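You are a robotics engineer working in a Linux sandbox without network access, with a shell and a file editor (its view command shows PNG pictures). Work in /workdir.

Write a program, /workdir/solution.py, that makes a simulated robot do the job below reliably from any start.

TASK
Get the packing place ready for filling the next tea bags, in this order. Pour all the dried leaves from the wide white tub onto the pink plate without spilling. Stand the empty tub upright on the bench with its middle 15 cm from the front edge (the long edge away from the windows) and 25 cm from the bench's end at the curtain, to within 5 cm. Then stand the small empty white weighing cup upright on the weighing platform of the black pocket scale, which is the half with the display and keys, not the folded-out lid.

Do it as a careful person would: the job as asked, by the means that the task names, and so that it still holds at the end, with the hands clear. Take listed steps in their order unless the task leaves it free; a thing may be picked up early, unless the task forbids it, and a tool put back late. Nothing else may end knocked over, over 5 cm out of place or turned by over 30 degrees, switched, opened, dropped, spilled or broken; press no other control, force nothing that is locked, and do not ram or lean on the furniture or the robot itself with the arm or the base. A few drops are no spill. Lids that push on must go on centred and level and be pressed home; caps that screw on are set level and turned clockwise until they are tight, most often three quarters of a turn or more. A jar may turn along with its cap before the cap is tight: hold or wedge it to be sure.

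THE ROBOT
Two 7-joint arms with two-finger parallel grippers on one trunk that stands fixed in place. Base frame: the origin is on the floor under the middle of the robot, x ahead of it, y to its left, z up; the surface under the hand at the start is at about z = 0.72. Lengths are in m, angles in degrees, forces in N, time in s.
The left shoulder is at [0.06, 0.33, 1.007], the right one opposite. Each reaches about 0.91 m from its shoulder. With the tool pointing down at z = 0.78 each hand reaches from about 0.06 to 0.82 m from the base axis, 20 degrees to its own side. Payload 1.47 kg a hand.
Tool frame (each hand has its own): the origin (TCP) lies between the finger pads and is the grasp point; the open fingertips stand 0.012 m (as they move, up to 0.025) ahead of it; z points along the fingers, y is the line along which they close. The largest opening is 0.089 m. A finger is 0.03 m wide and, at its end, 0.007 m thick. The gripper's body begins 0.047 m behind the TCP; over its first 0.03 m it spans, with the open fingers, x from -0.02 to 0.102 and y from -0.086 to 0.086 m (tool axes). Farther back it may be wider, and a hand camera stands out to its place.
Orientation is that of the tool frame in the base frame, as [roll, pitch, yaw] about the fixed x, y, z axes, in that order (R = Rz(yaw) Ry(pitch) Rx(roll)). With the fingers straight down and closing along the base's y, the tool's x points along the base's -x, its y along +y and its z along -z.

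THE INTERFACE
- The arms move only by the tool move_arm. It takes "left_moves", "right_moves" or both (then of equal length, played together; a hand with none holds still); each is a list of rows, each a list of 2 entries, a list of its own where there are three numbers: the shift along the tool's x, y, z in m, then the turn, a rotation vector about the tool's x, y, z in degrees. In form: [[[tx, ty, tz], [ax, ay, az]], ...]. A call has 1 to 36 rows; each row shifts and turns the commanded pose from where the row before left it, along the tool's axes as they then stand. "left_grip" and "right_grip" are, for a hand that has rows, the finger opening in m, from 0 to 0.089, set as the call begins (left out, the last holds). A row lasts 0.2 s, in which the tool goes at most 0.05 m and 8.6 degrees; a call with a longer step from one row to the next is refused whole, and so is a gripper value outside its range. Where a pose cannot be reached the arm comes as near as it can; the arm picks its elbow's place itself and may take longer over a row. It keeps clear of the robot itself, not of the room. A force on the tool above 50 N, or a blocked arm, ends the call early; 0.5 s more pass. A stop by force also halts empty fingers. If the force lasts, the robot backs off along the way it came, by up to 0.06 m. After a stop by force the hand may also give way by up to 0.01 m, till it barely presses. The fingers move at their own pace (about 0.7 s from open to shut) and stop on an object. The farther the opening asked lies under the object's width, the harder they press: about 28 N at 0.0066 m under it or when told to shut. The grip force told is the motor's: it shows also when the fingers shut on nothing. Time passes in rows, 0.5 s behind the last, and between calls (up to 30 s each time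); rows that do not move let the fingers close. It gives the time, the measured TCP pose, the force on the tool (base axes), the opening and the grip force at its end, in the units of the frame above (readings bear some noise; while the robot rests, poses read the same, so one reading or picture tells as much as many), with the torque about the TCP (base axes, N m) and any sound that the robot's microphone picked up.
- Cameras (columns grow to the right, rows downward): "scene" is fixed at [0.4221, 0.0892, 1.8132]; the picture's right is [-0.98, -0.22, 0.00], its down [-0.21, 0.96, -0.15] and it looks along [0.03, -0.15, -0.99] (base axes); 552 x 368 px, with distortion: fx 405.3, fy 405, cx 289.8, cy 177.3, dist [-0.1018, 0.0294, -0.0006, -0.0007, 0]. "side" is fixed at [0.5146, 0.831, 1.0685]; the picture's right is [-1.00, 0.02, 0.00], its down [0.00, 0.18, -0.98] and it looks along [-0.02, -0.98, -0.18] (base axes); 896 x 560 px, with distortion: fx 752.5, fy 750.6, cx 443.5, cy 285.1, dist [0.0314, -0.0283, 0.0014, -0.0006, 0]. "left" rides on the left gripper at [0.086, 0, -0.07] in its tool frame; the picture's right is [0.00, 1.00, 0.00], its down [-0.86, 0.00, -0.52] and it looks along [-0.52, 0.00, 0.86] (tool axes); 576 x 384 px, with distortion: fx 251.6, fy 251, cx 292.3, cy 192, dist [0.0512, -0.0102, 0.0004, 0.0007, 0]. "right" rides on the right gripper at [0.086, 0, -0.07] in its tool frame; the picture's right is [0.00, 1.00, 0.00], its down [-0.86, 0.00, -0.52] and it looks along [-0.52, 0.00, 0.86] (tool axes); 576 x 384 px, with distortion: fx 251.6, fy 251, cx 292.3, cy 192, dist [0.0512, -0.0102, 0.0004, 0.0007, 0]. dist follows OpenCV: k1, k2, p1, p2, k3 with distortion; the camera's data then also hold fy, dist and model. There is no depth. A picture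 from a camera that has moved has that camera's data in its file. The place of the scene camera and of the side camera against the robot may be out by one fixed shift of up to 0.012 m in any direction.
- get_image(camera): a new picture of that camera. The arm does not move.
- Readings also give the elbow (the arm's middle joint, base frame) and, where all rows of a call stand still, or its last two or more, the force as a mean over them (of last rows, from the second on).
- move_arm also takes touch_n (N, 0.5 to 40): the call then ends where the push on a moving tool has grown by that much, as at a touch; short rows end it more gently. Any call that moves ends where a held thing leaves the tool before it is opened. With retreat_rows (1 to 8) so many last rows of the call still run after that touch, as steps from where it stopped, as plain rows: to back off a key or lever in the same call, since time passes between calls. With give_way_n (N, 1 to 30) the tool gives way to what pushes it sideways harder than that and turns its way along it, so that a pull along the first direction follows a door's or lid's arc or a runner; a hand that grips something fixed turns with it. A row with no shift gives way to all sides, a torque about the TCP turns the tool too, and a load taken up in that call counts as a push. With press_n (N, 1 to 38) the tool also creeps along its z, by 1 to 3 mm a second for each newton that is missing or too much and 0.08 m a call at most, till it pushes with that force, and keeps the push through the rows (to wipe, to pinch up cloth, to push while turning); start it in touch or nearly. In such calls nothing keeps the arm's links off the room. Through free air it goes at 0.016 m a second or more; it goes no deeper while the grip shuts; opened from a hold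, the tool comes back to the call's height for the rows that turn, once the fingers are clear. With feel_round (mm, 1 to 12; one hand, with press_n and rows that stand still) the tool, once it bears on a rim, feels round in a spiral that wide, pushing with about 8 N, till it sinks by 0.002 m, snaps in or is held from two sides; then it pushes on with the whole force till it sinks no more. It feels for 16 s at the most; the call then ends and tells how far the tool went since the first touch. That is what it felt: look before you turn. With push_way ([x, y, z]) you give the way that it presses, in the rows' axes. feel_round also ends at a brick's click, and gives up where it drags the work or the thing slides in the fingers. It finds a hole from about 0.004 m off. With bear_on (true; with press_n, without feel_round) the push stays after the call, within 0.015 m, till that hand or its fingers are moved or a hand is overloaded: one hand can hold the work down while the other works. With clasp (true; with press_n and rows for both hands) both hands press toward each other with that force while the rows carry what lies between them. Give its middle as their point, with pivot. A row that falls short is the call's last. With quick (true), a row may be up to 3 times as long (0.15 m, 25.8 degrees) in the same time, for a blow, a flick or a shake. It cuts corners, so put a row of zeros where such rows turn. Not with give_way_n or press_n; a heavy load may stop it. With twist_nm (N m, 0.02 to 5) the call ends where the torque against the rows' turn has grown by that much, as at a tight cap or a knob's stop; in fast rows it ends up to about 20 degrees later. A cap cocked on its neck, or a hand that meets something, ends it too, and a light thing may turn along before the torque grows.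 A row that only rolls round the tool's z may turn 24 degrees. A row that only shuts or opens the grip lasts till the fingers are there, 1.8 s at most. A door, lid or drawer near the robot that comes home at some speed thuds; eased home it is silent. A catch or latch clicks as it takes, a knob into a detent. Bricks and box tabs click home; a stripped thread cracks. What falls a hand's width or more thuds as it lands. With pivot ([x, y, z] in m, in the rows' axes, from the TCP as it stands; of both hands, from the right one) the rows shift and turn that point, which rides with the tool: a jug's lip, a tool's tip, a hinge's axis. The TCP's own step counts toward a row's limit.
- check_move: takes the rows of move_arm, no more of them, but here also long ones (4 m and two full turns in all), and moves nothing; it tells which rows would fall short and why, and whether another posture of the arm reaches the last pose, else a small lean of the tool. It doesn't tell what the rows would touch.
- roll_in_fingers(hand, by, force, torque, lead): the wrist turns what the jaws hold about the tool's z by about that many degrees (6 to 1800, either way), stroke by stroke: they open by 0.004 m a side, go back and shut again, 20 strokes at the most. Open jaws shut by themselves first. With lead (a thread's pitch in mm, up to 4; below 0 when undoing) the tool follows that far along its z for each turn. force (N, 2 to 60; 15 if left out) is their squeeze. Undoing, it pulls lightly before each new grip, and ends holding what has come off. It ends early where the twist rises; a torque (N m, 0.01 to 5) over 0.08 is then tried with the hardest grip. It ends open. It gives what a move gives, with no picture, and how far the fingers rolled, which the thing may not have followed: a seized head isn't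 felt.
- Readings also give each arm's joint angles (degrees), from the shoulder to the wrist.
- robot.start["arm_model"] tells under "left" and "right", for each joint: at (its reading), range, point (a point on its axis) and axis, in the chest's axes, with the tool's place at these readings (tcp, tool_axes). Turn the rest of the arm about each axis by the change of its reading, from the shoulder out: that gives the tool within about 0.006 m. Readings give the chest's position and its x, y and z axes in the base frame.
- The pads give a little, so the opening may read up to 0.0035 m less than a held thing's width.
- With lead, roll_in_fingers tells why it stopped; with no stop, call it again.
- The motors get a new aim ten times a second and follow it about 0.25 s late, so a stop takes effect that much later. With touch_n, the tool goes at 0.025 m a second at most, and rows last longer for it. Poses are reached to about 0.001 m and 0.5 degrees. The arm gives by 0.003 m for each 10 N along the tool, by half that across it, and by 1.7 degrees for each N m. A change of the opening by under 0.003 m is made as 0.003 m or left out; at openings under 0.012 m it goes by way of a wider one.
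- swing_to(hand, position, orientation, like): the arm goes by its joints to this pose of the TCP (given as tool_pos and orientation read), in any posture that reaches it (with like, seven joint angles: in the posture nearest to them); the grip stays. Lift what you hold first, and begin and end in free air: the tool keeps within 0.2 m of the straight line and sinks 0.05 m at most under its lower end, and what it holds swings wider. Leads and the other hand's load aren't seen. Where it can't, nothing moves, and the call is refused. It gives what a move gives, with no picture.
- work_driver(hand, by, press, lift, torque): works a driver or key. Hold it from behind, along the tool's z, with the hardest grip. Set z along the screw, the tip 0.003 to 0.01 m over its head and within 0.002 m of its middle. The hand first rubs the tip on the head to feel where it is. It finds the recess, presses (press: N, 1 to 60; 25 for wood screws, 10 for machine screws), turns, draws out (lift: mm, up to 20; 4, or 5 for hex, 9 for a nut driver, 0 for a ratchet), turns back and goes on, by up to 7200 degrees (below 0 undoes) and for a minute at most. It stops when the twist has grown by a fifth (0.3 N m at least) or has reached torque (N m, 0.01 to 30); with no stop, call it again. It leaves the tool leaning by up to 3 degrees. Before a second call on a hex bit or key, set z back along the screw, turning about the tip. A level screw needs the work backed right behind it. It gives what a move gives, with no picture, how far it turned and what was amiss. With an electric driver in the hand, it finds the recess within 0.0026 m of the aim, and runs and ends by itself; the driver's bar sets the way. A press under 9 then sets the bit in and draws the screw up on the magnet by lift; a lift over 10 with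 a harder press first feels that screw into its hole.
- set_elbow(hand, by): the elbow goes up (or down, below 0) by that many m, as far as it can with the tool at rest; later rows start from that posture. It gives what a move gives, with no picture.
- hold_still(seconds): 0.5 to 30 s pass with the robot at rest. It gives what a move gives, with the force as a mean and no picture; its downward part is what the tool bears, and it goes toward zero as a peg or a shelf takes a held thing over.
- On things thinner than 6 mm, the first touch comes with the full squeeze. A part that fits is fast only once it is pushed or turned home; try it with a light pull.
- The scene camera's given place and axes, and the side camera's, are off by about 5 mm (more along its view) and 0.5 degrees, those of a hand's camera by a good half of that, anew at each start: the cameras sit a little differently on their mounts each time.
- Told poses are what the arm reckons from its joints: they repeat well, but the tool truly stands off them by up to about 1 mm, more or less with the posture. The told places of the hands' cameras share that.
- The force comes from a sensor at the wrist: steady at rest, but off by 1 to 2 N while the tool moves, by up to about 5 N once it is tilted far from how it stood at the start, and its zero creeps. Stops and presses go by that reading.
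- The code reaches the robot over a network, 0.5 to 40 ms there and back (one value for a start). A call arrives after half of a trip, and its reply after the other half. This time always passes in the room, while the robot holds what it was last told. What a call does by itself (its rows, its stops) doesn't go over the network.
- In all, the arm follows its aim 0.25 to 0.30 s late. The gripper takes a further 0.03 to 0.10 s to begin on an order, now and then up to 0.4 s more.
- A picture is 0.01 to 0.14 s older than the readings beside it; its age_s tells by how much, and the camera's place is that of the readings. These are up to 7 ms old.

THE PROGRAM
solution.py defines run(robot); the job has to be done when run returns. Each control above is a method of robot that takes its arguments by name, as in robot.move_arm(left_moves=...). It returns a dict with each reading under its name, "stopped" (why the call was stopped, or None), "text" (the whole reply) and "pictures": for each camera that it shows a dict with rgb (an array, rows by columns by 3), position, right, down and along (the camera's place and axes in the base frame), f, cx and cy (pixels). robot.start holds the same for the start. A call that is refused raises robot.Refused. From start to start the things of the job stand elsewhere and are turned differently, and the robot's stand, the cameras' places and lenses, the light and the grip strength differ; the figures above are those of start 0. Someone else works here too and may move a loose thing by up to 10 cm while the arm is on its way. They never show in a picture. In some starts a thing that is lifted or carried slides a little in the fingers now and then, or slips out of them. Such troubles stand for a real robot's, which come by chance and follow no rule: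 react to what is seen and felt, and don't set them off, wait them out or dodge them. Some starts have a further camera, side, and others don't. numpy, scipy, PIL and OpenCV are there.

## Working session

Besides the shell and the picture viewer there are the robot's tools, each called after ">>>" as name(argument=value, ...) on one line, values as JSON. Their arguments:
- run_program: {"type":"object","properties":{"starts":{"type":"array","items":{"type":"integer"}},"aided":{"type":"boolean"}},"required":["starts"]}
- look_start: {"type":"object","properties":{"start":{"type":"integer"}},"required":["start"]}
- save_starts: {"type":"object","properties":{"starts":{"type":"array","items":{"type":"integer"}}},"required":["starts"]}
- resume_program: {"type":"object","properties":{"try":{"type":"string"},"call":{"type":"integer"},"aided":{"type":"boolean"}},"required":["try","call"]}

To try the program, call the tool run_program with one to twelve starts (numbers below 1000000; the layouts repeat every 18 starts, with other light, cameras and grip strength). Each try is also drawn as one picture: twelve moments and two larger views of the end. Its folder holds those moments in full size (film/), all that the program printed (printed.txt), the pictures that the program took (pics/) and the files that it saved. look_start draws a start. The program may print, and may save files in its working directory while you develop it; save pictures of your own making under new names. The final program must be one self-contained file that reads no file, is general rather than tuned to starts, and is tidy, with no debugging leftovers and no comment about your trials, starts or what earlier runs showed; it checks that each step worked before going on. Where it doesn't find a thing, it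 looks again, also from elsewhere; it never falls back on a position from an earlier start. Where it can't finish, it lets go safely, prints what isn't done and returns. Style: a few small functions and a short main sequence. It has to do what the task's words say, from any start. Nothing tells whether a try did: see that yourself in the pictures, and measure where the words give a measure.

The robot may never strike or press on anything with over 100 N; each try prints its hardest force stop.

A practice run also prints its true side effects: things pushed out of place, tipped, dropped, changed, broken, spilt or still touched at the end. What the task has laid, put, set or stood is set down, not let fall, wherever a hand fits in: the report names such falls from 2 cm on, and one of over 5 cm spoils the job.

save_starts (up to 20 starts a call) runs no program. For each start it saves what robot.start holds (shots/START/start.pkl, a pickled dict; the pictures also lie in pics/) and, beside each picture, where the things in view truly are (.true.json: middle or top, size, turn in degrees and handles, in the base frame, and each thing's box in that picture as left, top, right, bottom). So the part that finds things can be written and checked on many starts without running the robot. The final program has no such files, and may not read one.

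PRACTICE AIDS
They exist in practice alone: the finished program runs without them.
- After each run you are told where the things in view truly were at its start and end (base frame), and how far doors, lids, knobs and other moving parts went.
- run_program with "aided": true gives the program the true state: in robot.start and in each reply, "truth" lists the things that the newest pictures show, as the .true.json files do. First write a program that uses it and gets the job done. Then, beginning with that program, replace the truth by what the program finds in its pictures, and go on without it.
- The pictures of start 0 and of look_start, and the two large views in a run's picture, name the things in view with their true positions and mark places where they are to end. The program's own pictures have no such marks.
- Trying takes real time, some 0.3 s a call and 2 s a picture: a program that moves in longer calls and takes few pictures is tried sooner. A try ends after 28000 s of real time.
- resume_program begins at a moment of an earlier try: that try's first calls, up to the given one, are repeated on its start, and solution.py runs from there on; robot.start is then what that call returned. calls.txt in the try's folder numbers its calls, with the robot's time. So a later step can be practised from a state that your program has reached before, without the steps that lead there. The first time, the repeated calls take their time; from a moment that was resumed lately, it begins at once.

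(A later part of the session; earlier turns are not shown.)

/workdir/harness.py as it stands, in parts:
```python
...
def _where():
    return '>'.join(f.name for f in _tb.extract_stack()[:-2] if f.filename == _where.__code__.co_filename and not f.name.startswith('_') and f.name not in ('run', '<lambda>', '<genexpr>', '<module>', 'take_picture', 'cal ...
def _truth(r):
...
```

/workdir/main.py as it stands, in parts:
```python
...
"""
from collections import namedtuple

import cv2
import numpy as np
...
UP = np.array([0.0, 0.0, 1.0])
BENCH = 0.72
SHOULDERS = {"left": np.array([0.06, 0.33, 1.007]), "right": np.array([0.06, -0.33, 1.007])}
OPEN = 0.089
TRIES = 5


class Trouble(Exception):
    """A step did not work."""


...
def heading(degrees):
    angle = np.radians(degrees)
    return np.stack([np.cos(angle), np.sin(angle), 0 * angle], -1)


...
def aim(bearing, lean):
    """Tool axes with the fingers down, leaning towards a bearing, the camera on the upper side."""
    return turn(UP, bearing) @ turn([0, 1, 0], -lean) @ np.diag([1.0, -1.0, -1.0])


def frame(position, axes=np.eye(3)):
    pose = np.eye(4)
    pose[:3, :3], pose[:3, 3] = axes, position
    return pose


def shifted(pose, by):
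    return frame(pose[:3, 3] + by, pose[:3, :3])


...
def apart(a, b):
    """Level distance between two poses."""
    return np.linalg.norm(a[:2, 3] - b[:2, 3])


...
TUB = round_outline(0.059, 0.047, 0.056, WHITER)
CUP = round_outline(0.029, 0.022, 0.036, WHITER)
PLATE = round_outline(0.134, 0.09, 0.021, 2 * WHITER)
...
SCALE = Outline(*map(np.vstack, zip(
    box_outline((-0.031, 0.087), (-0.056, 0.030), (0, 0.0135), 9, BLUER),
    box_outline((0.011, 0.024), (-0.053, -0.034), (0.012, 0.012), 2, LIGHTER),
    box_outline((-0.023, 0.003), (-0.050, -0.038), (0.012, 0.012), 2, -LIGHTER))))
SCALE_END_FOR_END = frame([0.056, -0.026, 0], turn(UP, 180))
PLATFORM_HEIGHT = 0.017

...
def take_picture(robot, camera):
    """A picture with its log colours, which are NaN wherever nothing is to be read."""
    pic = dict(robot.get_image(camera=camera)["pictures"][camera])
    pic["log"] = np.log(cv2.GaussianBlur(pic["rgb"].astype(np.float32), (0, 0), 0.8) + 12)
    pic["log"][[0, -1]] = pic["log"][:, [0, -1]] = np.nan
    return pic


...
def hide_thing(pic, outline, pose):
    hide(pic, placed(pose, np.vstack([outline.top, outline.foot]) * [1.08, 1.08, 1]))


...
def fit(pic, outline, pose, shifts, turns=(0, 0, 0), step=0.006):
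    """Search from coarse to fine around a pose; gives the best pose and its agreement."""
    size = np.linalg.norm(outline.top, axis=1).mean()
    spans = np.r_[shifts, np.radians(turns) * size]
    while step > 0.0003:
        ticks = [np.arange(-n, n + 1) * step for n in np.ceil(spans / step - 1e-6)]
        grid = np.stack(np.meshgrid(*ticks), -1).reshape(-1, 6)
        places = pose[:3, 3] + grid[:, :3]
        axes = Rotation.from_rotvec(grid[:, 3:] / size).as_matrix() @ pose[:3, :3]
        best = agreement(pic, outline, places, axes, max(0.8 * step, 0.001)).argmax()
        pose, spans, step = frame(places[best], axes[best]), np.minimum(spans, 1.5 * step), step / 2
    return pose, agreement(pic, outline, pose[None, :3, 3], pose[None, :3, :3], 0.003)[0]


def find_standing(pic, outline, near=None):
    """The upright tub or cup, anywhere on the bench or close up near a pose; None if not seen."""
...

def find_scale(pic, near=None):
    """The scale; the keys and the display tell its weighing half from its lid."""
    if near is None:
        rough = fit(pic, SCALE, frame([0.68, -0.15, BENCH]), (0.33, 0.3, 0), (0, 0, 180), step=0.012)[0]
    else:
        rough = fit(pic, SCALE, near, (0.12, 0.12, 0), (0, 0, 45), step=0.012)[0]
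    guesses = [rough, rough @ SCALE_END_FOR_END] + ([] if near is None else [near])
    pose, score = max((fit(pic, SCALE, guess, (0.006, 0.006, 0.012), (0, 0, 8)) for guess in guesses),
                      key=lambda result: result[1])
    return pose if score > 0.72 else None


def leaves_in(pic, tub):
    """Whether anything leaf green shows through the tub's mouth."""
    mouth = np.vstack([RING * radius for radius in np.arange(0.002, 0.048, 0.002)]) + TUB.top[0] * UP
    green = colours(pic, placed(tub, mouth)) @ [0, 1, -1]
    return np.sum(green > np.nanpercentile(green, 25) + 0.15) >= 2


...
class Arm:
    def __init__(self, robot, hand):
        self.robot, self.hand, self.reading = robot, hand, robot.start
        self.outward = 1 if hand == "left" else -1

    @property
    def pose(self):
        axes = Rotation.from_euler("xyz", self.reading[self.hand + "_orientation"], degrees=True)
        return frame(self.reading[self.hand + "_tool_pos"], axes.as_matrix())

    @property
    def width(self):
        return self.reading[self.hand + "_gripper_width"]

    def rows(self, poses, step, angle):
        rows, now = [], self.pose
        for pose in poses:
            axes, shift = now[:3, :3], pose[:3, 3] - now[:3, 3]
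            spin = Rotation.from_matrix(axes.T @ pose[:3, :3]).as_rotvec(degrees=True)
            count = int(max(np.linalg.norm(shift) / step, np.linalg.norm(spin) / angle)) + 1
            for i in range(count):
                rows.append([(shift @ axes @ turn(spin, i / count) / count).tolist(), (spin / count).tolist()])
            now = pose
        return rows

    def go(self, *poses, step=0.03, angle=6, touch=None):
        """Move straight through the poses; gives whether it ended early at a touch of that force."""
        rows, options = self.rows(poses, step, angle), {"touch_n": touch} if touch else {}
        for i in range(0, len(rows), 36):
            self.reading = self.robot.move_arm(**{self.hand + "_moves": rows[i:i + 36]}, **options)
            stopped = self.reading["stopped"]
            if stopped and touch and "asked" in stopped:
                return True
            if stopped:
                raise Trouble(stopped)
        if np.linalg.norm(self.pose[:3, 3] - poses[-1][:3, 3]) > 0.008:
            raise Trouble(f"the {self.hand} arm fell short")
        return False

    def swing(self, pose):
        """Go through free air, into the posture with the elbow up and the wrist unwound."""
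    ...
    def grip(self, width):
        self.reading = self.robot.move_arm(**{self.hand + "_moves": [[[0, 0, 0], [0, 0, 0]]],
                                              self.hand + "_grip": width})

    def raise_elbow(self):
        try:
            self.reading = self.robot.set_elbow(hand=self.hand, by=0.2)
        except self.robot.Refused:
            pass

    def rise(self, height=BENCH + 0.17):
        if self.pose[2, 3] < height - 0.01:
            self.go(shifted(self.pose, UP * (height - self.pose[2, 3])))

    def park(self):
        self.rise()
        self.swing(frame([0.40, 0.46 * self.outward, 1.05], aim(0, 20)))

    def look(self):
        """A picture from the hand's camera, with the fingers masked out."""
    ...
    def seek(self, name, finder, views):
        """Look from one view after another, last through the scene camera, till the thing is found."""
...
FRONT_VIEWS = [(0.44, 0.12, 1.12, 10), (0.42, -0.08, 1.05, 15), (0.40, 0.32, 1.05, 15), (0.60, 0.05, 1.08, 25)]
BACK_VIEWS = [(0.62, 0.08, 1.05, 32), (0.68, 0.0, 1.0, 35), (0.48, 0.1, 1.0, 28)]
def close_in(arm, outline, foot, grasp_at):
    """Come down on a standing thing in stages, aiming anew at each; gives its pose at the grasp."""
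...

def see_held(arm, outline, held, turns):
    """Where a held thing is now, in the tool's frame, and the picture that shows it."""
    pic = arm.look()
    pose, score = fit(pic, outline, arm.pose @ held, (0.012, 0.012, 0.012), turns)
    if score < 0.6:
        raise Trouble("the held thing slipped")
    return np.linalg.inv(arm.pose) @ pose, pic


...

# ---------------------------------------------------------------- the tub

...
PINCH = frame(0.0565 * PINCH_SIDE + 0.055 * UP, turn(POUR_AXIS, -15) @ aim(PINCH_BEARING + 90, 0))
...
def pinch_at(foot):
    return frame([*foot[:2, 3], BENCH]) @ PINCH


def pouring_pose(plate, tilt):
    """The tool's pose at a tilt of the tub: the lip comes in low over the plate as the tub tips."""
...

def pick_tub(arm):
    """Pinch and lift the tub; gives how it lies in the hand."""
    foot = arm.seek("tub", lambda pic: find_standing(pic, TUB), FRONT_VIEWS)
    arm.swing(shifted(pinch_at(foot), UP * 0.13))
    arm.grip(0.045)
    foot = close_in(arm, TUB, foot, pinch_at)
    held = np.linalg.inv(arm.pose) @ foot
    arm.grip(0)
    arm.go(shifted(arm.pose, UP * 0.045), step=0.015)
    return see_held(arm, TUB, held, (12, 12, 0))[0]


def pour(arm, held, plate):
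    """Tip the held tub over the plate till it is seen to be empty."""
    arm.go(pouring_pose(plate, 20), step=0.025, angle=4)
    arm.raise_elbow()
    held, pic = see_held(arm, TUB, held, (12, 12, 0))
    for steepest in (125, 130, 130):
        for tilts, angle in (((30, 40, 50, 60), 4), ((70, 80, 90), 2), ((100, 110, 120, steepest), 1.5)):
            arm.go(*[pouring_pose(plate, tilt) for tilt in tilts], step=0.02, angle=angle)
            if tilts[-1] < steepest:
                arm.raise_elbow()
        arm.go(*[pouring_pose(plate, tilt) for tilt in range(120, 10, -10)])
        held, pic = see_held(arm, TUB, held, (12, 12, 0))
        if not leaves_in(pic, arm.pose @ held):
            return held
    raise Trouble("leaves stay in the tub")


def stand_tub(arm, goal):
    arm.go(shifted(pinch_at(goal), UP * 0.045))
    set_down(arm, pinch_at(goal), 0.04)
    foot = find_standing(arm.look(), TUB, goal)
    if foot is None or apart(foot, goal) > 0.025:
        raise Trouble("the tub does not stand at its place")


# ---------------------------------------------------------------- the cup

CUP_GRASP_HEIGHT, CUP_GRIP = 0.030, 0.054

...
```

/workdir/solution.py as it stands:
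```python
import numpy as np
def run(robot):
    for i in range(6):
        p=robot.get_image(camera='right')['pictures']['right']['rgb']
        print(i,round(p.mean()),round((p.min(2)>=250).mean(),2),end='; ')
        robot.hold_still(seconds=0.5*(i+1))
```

```bash
cd /workdir && python3 - <<'EOF'
s=open('main.py').read()
s=s.replace('''OPEN = 0.089
TRIES = 5
''','''OPEN = 0.089
LIFT = 0.045
TRIES = 5
POUR = "pour the leaves onto the plate"
STAND_TUB = "stand the tub at its place"
STAND_CUP = "stand the cup on the scale"
''')
s=s.replace('''    spans = np.r_[shifts, np.radians(turns) * size]
    while step''','''    spans, tolerance = np.r_[shifts, np.radians(turns) * size], step / 2
    while step''').replace("pose[None, :3, :3], 0.003)[0]","pose[None, :3, :3], tolerance)[0]")
a=s.index('def find_scale');b=s.index('def leaves_in')
s=s[:a]+'''def fit_scale(pic, near):
    return fit(pic, SCALE, near, (0.012, 0.012, 0.012), (0, 0, 8))


def find_scale(pic):
    """The scale, if its keys and display tell its weighing half clearly from its lid."""
    rough = fit(pic, SCALE, frame([0.68, -0.15, BENCH]), (0.33, 0.3, 0), (0, 0, 180), step=0.012)[0]
    fits = fit_scale(pic, rough), fit_scale(pic, rough @ SCALE_END_FOR_END)
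    (_, worse), (pose, score) = sorted(fits, key=lambda result: result[1])
    return pose if score > max(0.6, worse + 0.12) else None


'''+s[b:]
s=s.replace('''        self.outward = 1 if hand == "left" else -1
''','''        self.outward = 1 if hand == "left" else -1
        self.taken_at = None
''')
s=s.replace('''    def rows(self,''','''    @property
    def holding(self):
        return self.reading[self.hand + "_grasp_force"] > 1.0 and self.width > 0.002

    def rows(self,''')
s=s.replace('''        for i in range(0, len(rows), 36):
            self.reading = self.robot.move_arm(**{self.hand + "_moves": rows[i:i + 36]}, **options)
            stopped = self.reading["stopped"]
''','''        for i in range(0, len(rows), 36):
            held = self.holding
            self.reading = self.robot.move_arm(**{self.hand + "_moves": rows[i:i + 36]}, **options)
            stopped = self.reading["stopped"]
            if held and not self.holding:
                raise Trouble("the held thing slipped out of the fingers")
''')
a=s.index('def see_held');b=s.index('# ---------------------------------------------------------------- the tub')
s=s[:a]+'''def lift(arm, outline, foot, width):
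    """Close on a thing and lift it; gives how it lies in the tool's frame."""
    held, arm.taken_at = np.linalg.inv(arm.pose) @ foot, arm.pose
    arm.grip(width)
    if not arm.holding:
        raise Trouble("the fingers closed on nothing")
    arm.go(shifted(arm.pose, UP * LIFT), step=0.015)
    return see_held(arm, outline, held)[0]


def see_held(arm, outline, held):
    """How a held thing lies in the tool's frame now, and the picture; a deep slide is a trouble."""
    pic = arm.look()
    pose, score = fit(pic, outline, arm.pose @ held, (0.012, 0.012, 0.012), (12, 12, 0) if outline is TUB else (0, 0, 0))
    if score < 0.65:
        return held, pic
    if (arm.pose @ held - pose)[2, 3] > 0.009:
        raise Trouble("the held thing is sliding out of the fingers")
    return np.linalg.inv(arm.pose) @ pose, pic


def set_down(arm, height):
    """Lower the hand to about this height, till the held thing bears; let go and draw back."""
    arm.go(shifted(arm.pose, UP * (height - 0.02 - arm.pose[2, 3])), step=0.0025, touch=2)
    arm.grip(min(arm.width + 0.03, OPEN))
    arm.go(shifted(arm.pose, UP * 0.04 - 0.04 * arm.pose[:3, 2]), step=0.008)


def let_go(arm):
    """Set a held thing down where it was taken, or else where the hand gets to, and clear the hand."""
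    if arm.holding:
        drawn_back = shifted(arm.pose, UP * 0.015 - arm.pose[:3, 2] * [0.1, 0.1, 0])
        with suppress(Trouble):
            arm.go(drawn_back, shifted(arm.taken_at, UP * LIFT), step=0.015, angle=4)
    if arm.holding:
        set_down(arm, arm.taken_at[2, 3])
    arm.rise()


'''+s[b:]
a=s.index('def pick_tub')
s=s[:a]+'''def pick_tub(arm):
    foot = arm.seek("tub", lambda pic: find_standing(pic, TUB), FRONT_VIEWS)
    arm.swing(shifted(pinch_at(foot), UP * 0.13))
    arm.grip(0.045)
    return lift(arm, TUB, close_in(arm, TUB, foot, pinch_at), 0)


def tip(arm, plate):
    """Tip the tub slowly past level over the plate, and back whatever happens."""
    try:
        for tilts, angle in (((30, 40, 50, 60), 4), ((70, 80, 90), 2), ((100, 110, 120, 125), 1.5)):
            arm.raise_elbow()
            arm.go(*[pouring_pose(plate, tilt) for tilt in tilts], step=0.02, angle=angle)
    finally:
        reached = np.degrees(np.arccos(np.clip(arm.pose[2, :3] @ PINCH[2, :3], -1, 1)))
        arm.go(*[pouring_pose(plate, tilt) for tilt in range(120, 10, -10) if tilt < reached + 5], angle=5)


def pour(arm, held, plate):
    """Pour the held tub out onto the plate, till it is seen to be empty."""
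    arm.go(pouring_pose(plate, 20), step=0.025, angle=4)
    held, pic = see_held(arm, TUB, held)
    hide_thing(pic, TUB, arm.pose @ held)
    if fit(pic, PLATE, plate, (0.012, 0.012, 0), step=0.012)[1] < 0.2:
        raise Trouble("the plate is not where it was seen")
    for _ in range(3):
        tip(arm, plate)
        held, pic = see_held(arm, TUB, held)
        if not leaves_in(pic, arm.pose @ held):
            return
    raise Trouble("leaves stay in the tub")


def stand_tub(arm, goal):
    arm.go(shifted(pinch_at(goal), UP * LIFT))
    set_down(arm, pinch_at(goal)[2, 3])
    foot = find_standing(arm.look(), TUB, goal)
    if foot is None or apart(foot, goal) > 0.025:
        raise Trouble("the tub does not stand at its place")


def tub_job(arm, to_do):
    plate = arm.seek("plate", find_plate, BACK_VIEWS) if POUR in to_do else None
    goal = arm.seek("bench's corner", find_corner, FRONT_VIEWS) @ frame([0.15, -0.25, 0])
    held = pick_tub(arm)
    if POUR in to_do:
        pour(arm, held, plate)
        to_do.remove(POUR)
    stand_tub(arm, goal)
    to_do.remove(STAND_TUB)


# ---------------------------------------------------------------- the cup

CUP_GRIP = 0.054  # A little under the rim's width: a light squeeze for a thin cup.
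APPROACH = -35    # Coming in from the left keeps the wrist away from the tall sack.


def stretch(pose):
    """How far the right wrist has to be from its shoulder for this pose of the tool."""
    back = pose[:3, 3] - 0.247 * pose[:3, 2] - SHOULDERS["right"]
    along = back @ pose[:3, 2]
    return np.hypot(along, np.linalg.norm(back - along * pose[:3, 2]) - 0.076)


def cup_grasp(foot, lean):
    """The grasp of a cup with its foot at this point, from a bearing that the arm reaches with ease."""
    def strain(option):
        bearing, pose = option
        cramped, far = 0.30 - stretch(shifted(pose, UP * 0.1)), stretch(pose) - 0.642
        return abs(bearing - APPROACH) + 1e4 * max(cramped, far, 0)
    return min(((bearing, frame(foot + 0.031 * UP - 0.004 * heading(bearing), aim(bearing, lean)))
                for bearing in range(0, -140, -5)), key=strain)[1]


def resting_point(pose, scale):
    """The point under a pose at which a cup would stand: on the scale or on the bench."""
    local = (np.linalg.inv(scale) @ pose)[:2, 3]
    on_scale = np.all((SCALE.top.min(0)[:2] < local) & (local < SCALE.top.max(0)[:2]))
    return np.array([*pose[:2, 3], BENCH + on_scale * PLATFORM_HEIGHT])


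def lean_for(scale):
    """The least lean of the hand with which it reaches the platform."""
    platform = resting_point(scale, scale)
    return next((lean for lean in (35, 45) if stretch(cup_grasp(platform, lean)) < 0.625), 60)


def pick_cup(arm, scale, lean):
    def grasp_at(foot):
        return cup_grasp(resting_point(foot, scale), lean)
    foot = arm.seek("cup", lambda pic: find_standing(pic, CUP), FRONT_VIEWS)
    arm.swing(shifted(grasp_at(foot), UP * 0.13))
    arm.grip(OPEN)
    return lift(arm, CUP, close_in(arm, CUP, foot, grasp_at), CUP_GRIP)


def see_scale(pic, scale, cup):
    """The scale's pose in a close picture in which the cup hides part of it."""
    hide_thing(pic, CUP, cup)
    scale, score = fit_scale(pic, scale)
    if score < 0.7:
        raise Trouble("the scale is not where it was seen")
    return scale


def stand_cup(arm, held, scale, lean):
    """Carry the cup to the scale, looking at both on the way in, and stand it on the platform."""
    above = UP * (LIFT - PLATFORM_HEIGHT)
    for short, step in ((0.11, 0.02), (0.06, 0.008)):
        way_point = resting_point(scale, scale) + above - short * heading(APPROACH)
        arm.go(cup_grasp(way_point, lean), step=step, angle=4)
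        held, pic = see_held(arm, CUP, held)
        scale = see_scale(pic, scale, arm.pose @ held)
    pose = cup_grasp(resting_point(scale, scale), lean)
    pose = shifted(pose, (scale - pose @ held)[:3, 3] * [1, 1, 0])
    arm.go(shifted(pose, above), step=0.005, angle=2)
    set_down(arm, pose[2, 3])
    pic = arm.look()
    cup = find_standing(pic, CUP, shifted(scale, UP * PLATFORM_HEIGHT))
    if cup is None or apart(cup, see_scale(pic, scale, cup)) > 0.008:
        raise Trouble("the cup does not stand on the platform")


def cup_job(arm, to_do):
    scale = arm.seek("scale", find_scale, BACK_VIEWS)
    lean = lean_for(scale)
    held = pick_cup(arm, scale, lean)
    stand_cup(arm, held, scale, lean)
    to_do.remove(STAND_CUP)


# ---------------------------------------------------------------- the whole job

def persist(job, arm, to_do):
    """Do a job; after a trouble, let go safely and begin it again with a fresh look."""
    for tries_left in reversed(range(TRIES)):
        try:
            return job(arm, to_do)
        except (Trouble, arm.robot.Refused):
            let_go(arm)
            if not tries_left:
                raise


def run(robot):
    left, right = Arm(robot, "left"), Arm(robot, "right")
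    to_do = [POUR, STAND_TUB, STAND_CUP]
    try:
        right.park()
        persist(tub_job, left, to_do)
        left.park()
        persist(cup_job, right, to_do)
        right.rise()
    except (Trouble, robot.Refused) as problem:
        print(f"Stopped: {problem}. Not done: {'; '.join(to_do) or 'raise the hand'}.")
'''
s=s.replace("from collections import namedtuple\n","from collections import namedtuple\nfrom contextlib import suppress\n")
s=s.replace('''        try:
            self.reading = self.robot.set_elbow(hand=self.hand, by=0.2)
        except self.robot.Refused:
            pass
''','''        with suppress(self.robot.Refused):
            self.reading = self.robot.set_elbow(hand=self.hand, by=0.2)
''')
s=s.replace("PLATFORM_HEIGHT = 0.017","PLATFORM_HEIGHT = 0.018")
open('main.py','w').write(s)
h=open('harness.py').read()
h=h.replace("'take_picture', 'call')","'take_picture', 'call', 'persist', 'tub_job', 'cup_job')")
open('harness.py','w').write(h)
EOF
cat main.py harness.py > solution.py
cat > off.py <<'EOF'
from main import *
import glob,pickle
np.set_printoptions(suppress=True,precision=3,linewidth=200)
class R0:
    def __init__(s,l): s.l=l;e=Rotation.from_matrix(l['pose'][:3,:3]).as_euler('xyz',degrees=True);s.start={h+k:v for h in('left','right') for k,v in(('_orientation',e),('_tool_pos',l['pose'][:3,3]),('_gripper_width',l['width']))}
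    def get_image(s,camera): return {'pictures':{camera:s.l['pic']}}
def picof(l): return Arm(R0(l),l['cam']).look() if l['cam'] in('left','right') else take_picture(R0(l),l['cam'])
def runs(pat):
    for d in sorted(glob.glob('runs/'+pat)):
        try: yield d[5:],pickle.load(open(d+'/log.pkl','rb'))
        except FileNotFoundError: pass
def tr(l,n): t=l['truth'][n];return np.array(t.get('centre',t.get('top')))
EOF
cat > t8.py <<'EOF'
from off import *
for d,L in runs('01[23]*'):
    s=d
    for l in (L[0],[l for l in L if l['cam']=='right'][0]):
        p,sc=fit(picof(l), PLATE, frame([0.75, 0.0, BENCH]), (0.25, 0.4, 0), step=0.012);s+=' %.2f %s'%(sc,np.round((p[:2,3]-tr(l,'plastic plate')[:2])*1000).astype(int))
        if l is L[0]:plate=p
    l=[l for l in L if l['tag'].startswith('pour')][0];pic=picof(l);hide_thing(pic,TUB,l['fits'][0][1])
    s+=' | t20 %.2f'%fit(pic,PLATE,plate,(0.012,0.012,0),step=0.012)[1]
    s+=' moved %s'%np.array([fit(pic,PLATE,shifted(plate,0.06*heading(a)),(0.012,0.012,0),step=0.012)[1] for a in range(0,360,45)]).round(2)
    l=[l for l in L if l['tag'].startswith('stand_tub')][0];s+=' leaves %s'%leaves_in(picof(l),l['fits'][0][1])
    l=[l for l in L if l['tag'].startswith('pick_tub>see')][-1];s+=' %s'%leaves_in(picof(l),l['fits'][0][1])
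    print(s)
EOF
python3 t8.py
```

```text
012_start10 0.96 [-1 -2] 0.99 [1 5] | t20 0.51 moved [-0.04  0.21  0.2   0.08  0.07  0.12  0.12  0.02] leaves False True
012_start13 0.83 [-1  0] 0.99 [-1 -2] | t20 0.54 moved [-0.01  0.    0.15  0.12  0.08  0.08  0.21  0.02] leaves False True
012_start9 0.97 [ 1 -1] 0.98 [-2 -2] | t20 0.55 moved [-0.    0.01  0.13  0.1   0.18  0.01 -0.01  0.03] leaves False True
013_start100 0.93 [ 2 -1] 0.94 [-5  3] | t20 0.46 moved [-0.03 -0.06  0.12  0.04 -0.07  0.09  0.1   0.02] leaves False True
013_start101 0.97 [1 1] 0.91 [6 5] | t20 0.46 moved [0.02 0.23 0.21 0.1  0.19 0.06 0.14 0.03] leaves False True
013_start102 0.73 [8 3] 0.96 [3 0] | t20 0.53 moved [0.02 0.04 0.17 0.1  0.06 0.23 0.12 0.06] leaves False True
013_start103 0.92 [-2  2] 0.99 [-4  2] | t20 0.56 moved [ 0.01 -0.03  0.19  0.11  0.08  0.09  0.11  0.04] leaves False True
013_start104 0.97 [-2  1] 0.50 [ 1 -1] | t20 0.54 moved [ 0.08  0.02 -0.    0.09  0.1   0.18  0.23  0.15] leaves False True
013_start105 0.96 [ 1 -1] 0.96 [ 0 -1] | t20 0.52 moved [0.04 0.14 0.12 0.11 0.17 0.   0.05 0.08] leaves False True
013_start106 0.96 [2 3] 0.96 [-1 -2] | t20 0.55 moved [ 0.    0.19  0.18  0.02 -0.01  0.12  0.06  0.03] leaves False True
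013_start107 0.91 [3 2] 0.91 [-2 -1] | t20 0.51 moved [0.07 0.14 0.1  0.13 0.1  0.16 0.08 0.15] leaves False True
013_start108 0.97 [4 0] 0.97 [-2  3] | t20 0.55 moved [-0.01  0.09  0.08  0.09  0.14  0.07  0.02  0.04] leaves False True
013_start109 0.95 [0 3] 0.95 [1 4] | t20 0.55 moved [0.01 0.14 0.12 0.12 0.06 0.13 0.04 0.1 ] leaves False True
013_start110 0.90 [0 1] 0.97 [4 2] | t20 0.50 moved [-0.04  0.06  0.12  0.06  0.02  0.15  0.01  0.06] leaves False True
013_start111 0.80 [0 1] 0.97 [-1  1] | t20 0.55 moved [0.02 0.15 0.14 0.09 0.06 0.   0.09 0.04] leaves False True
```

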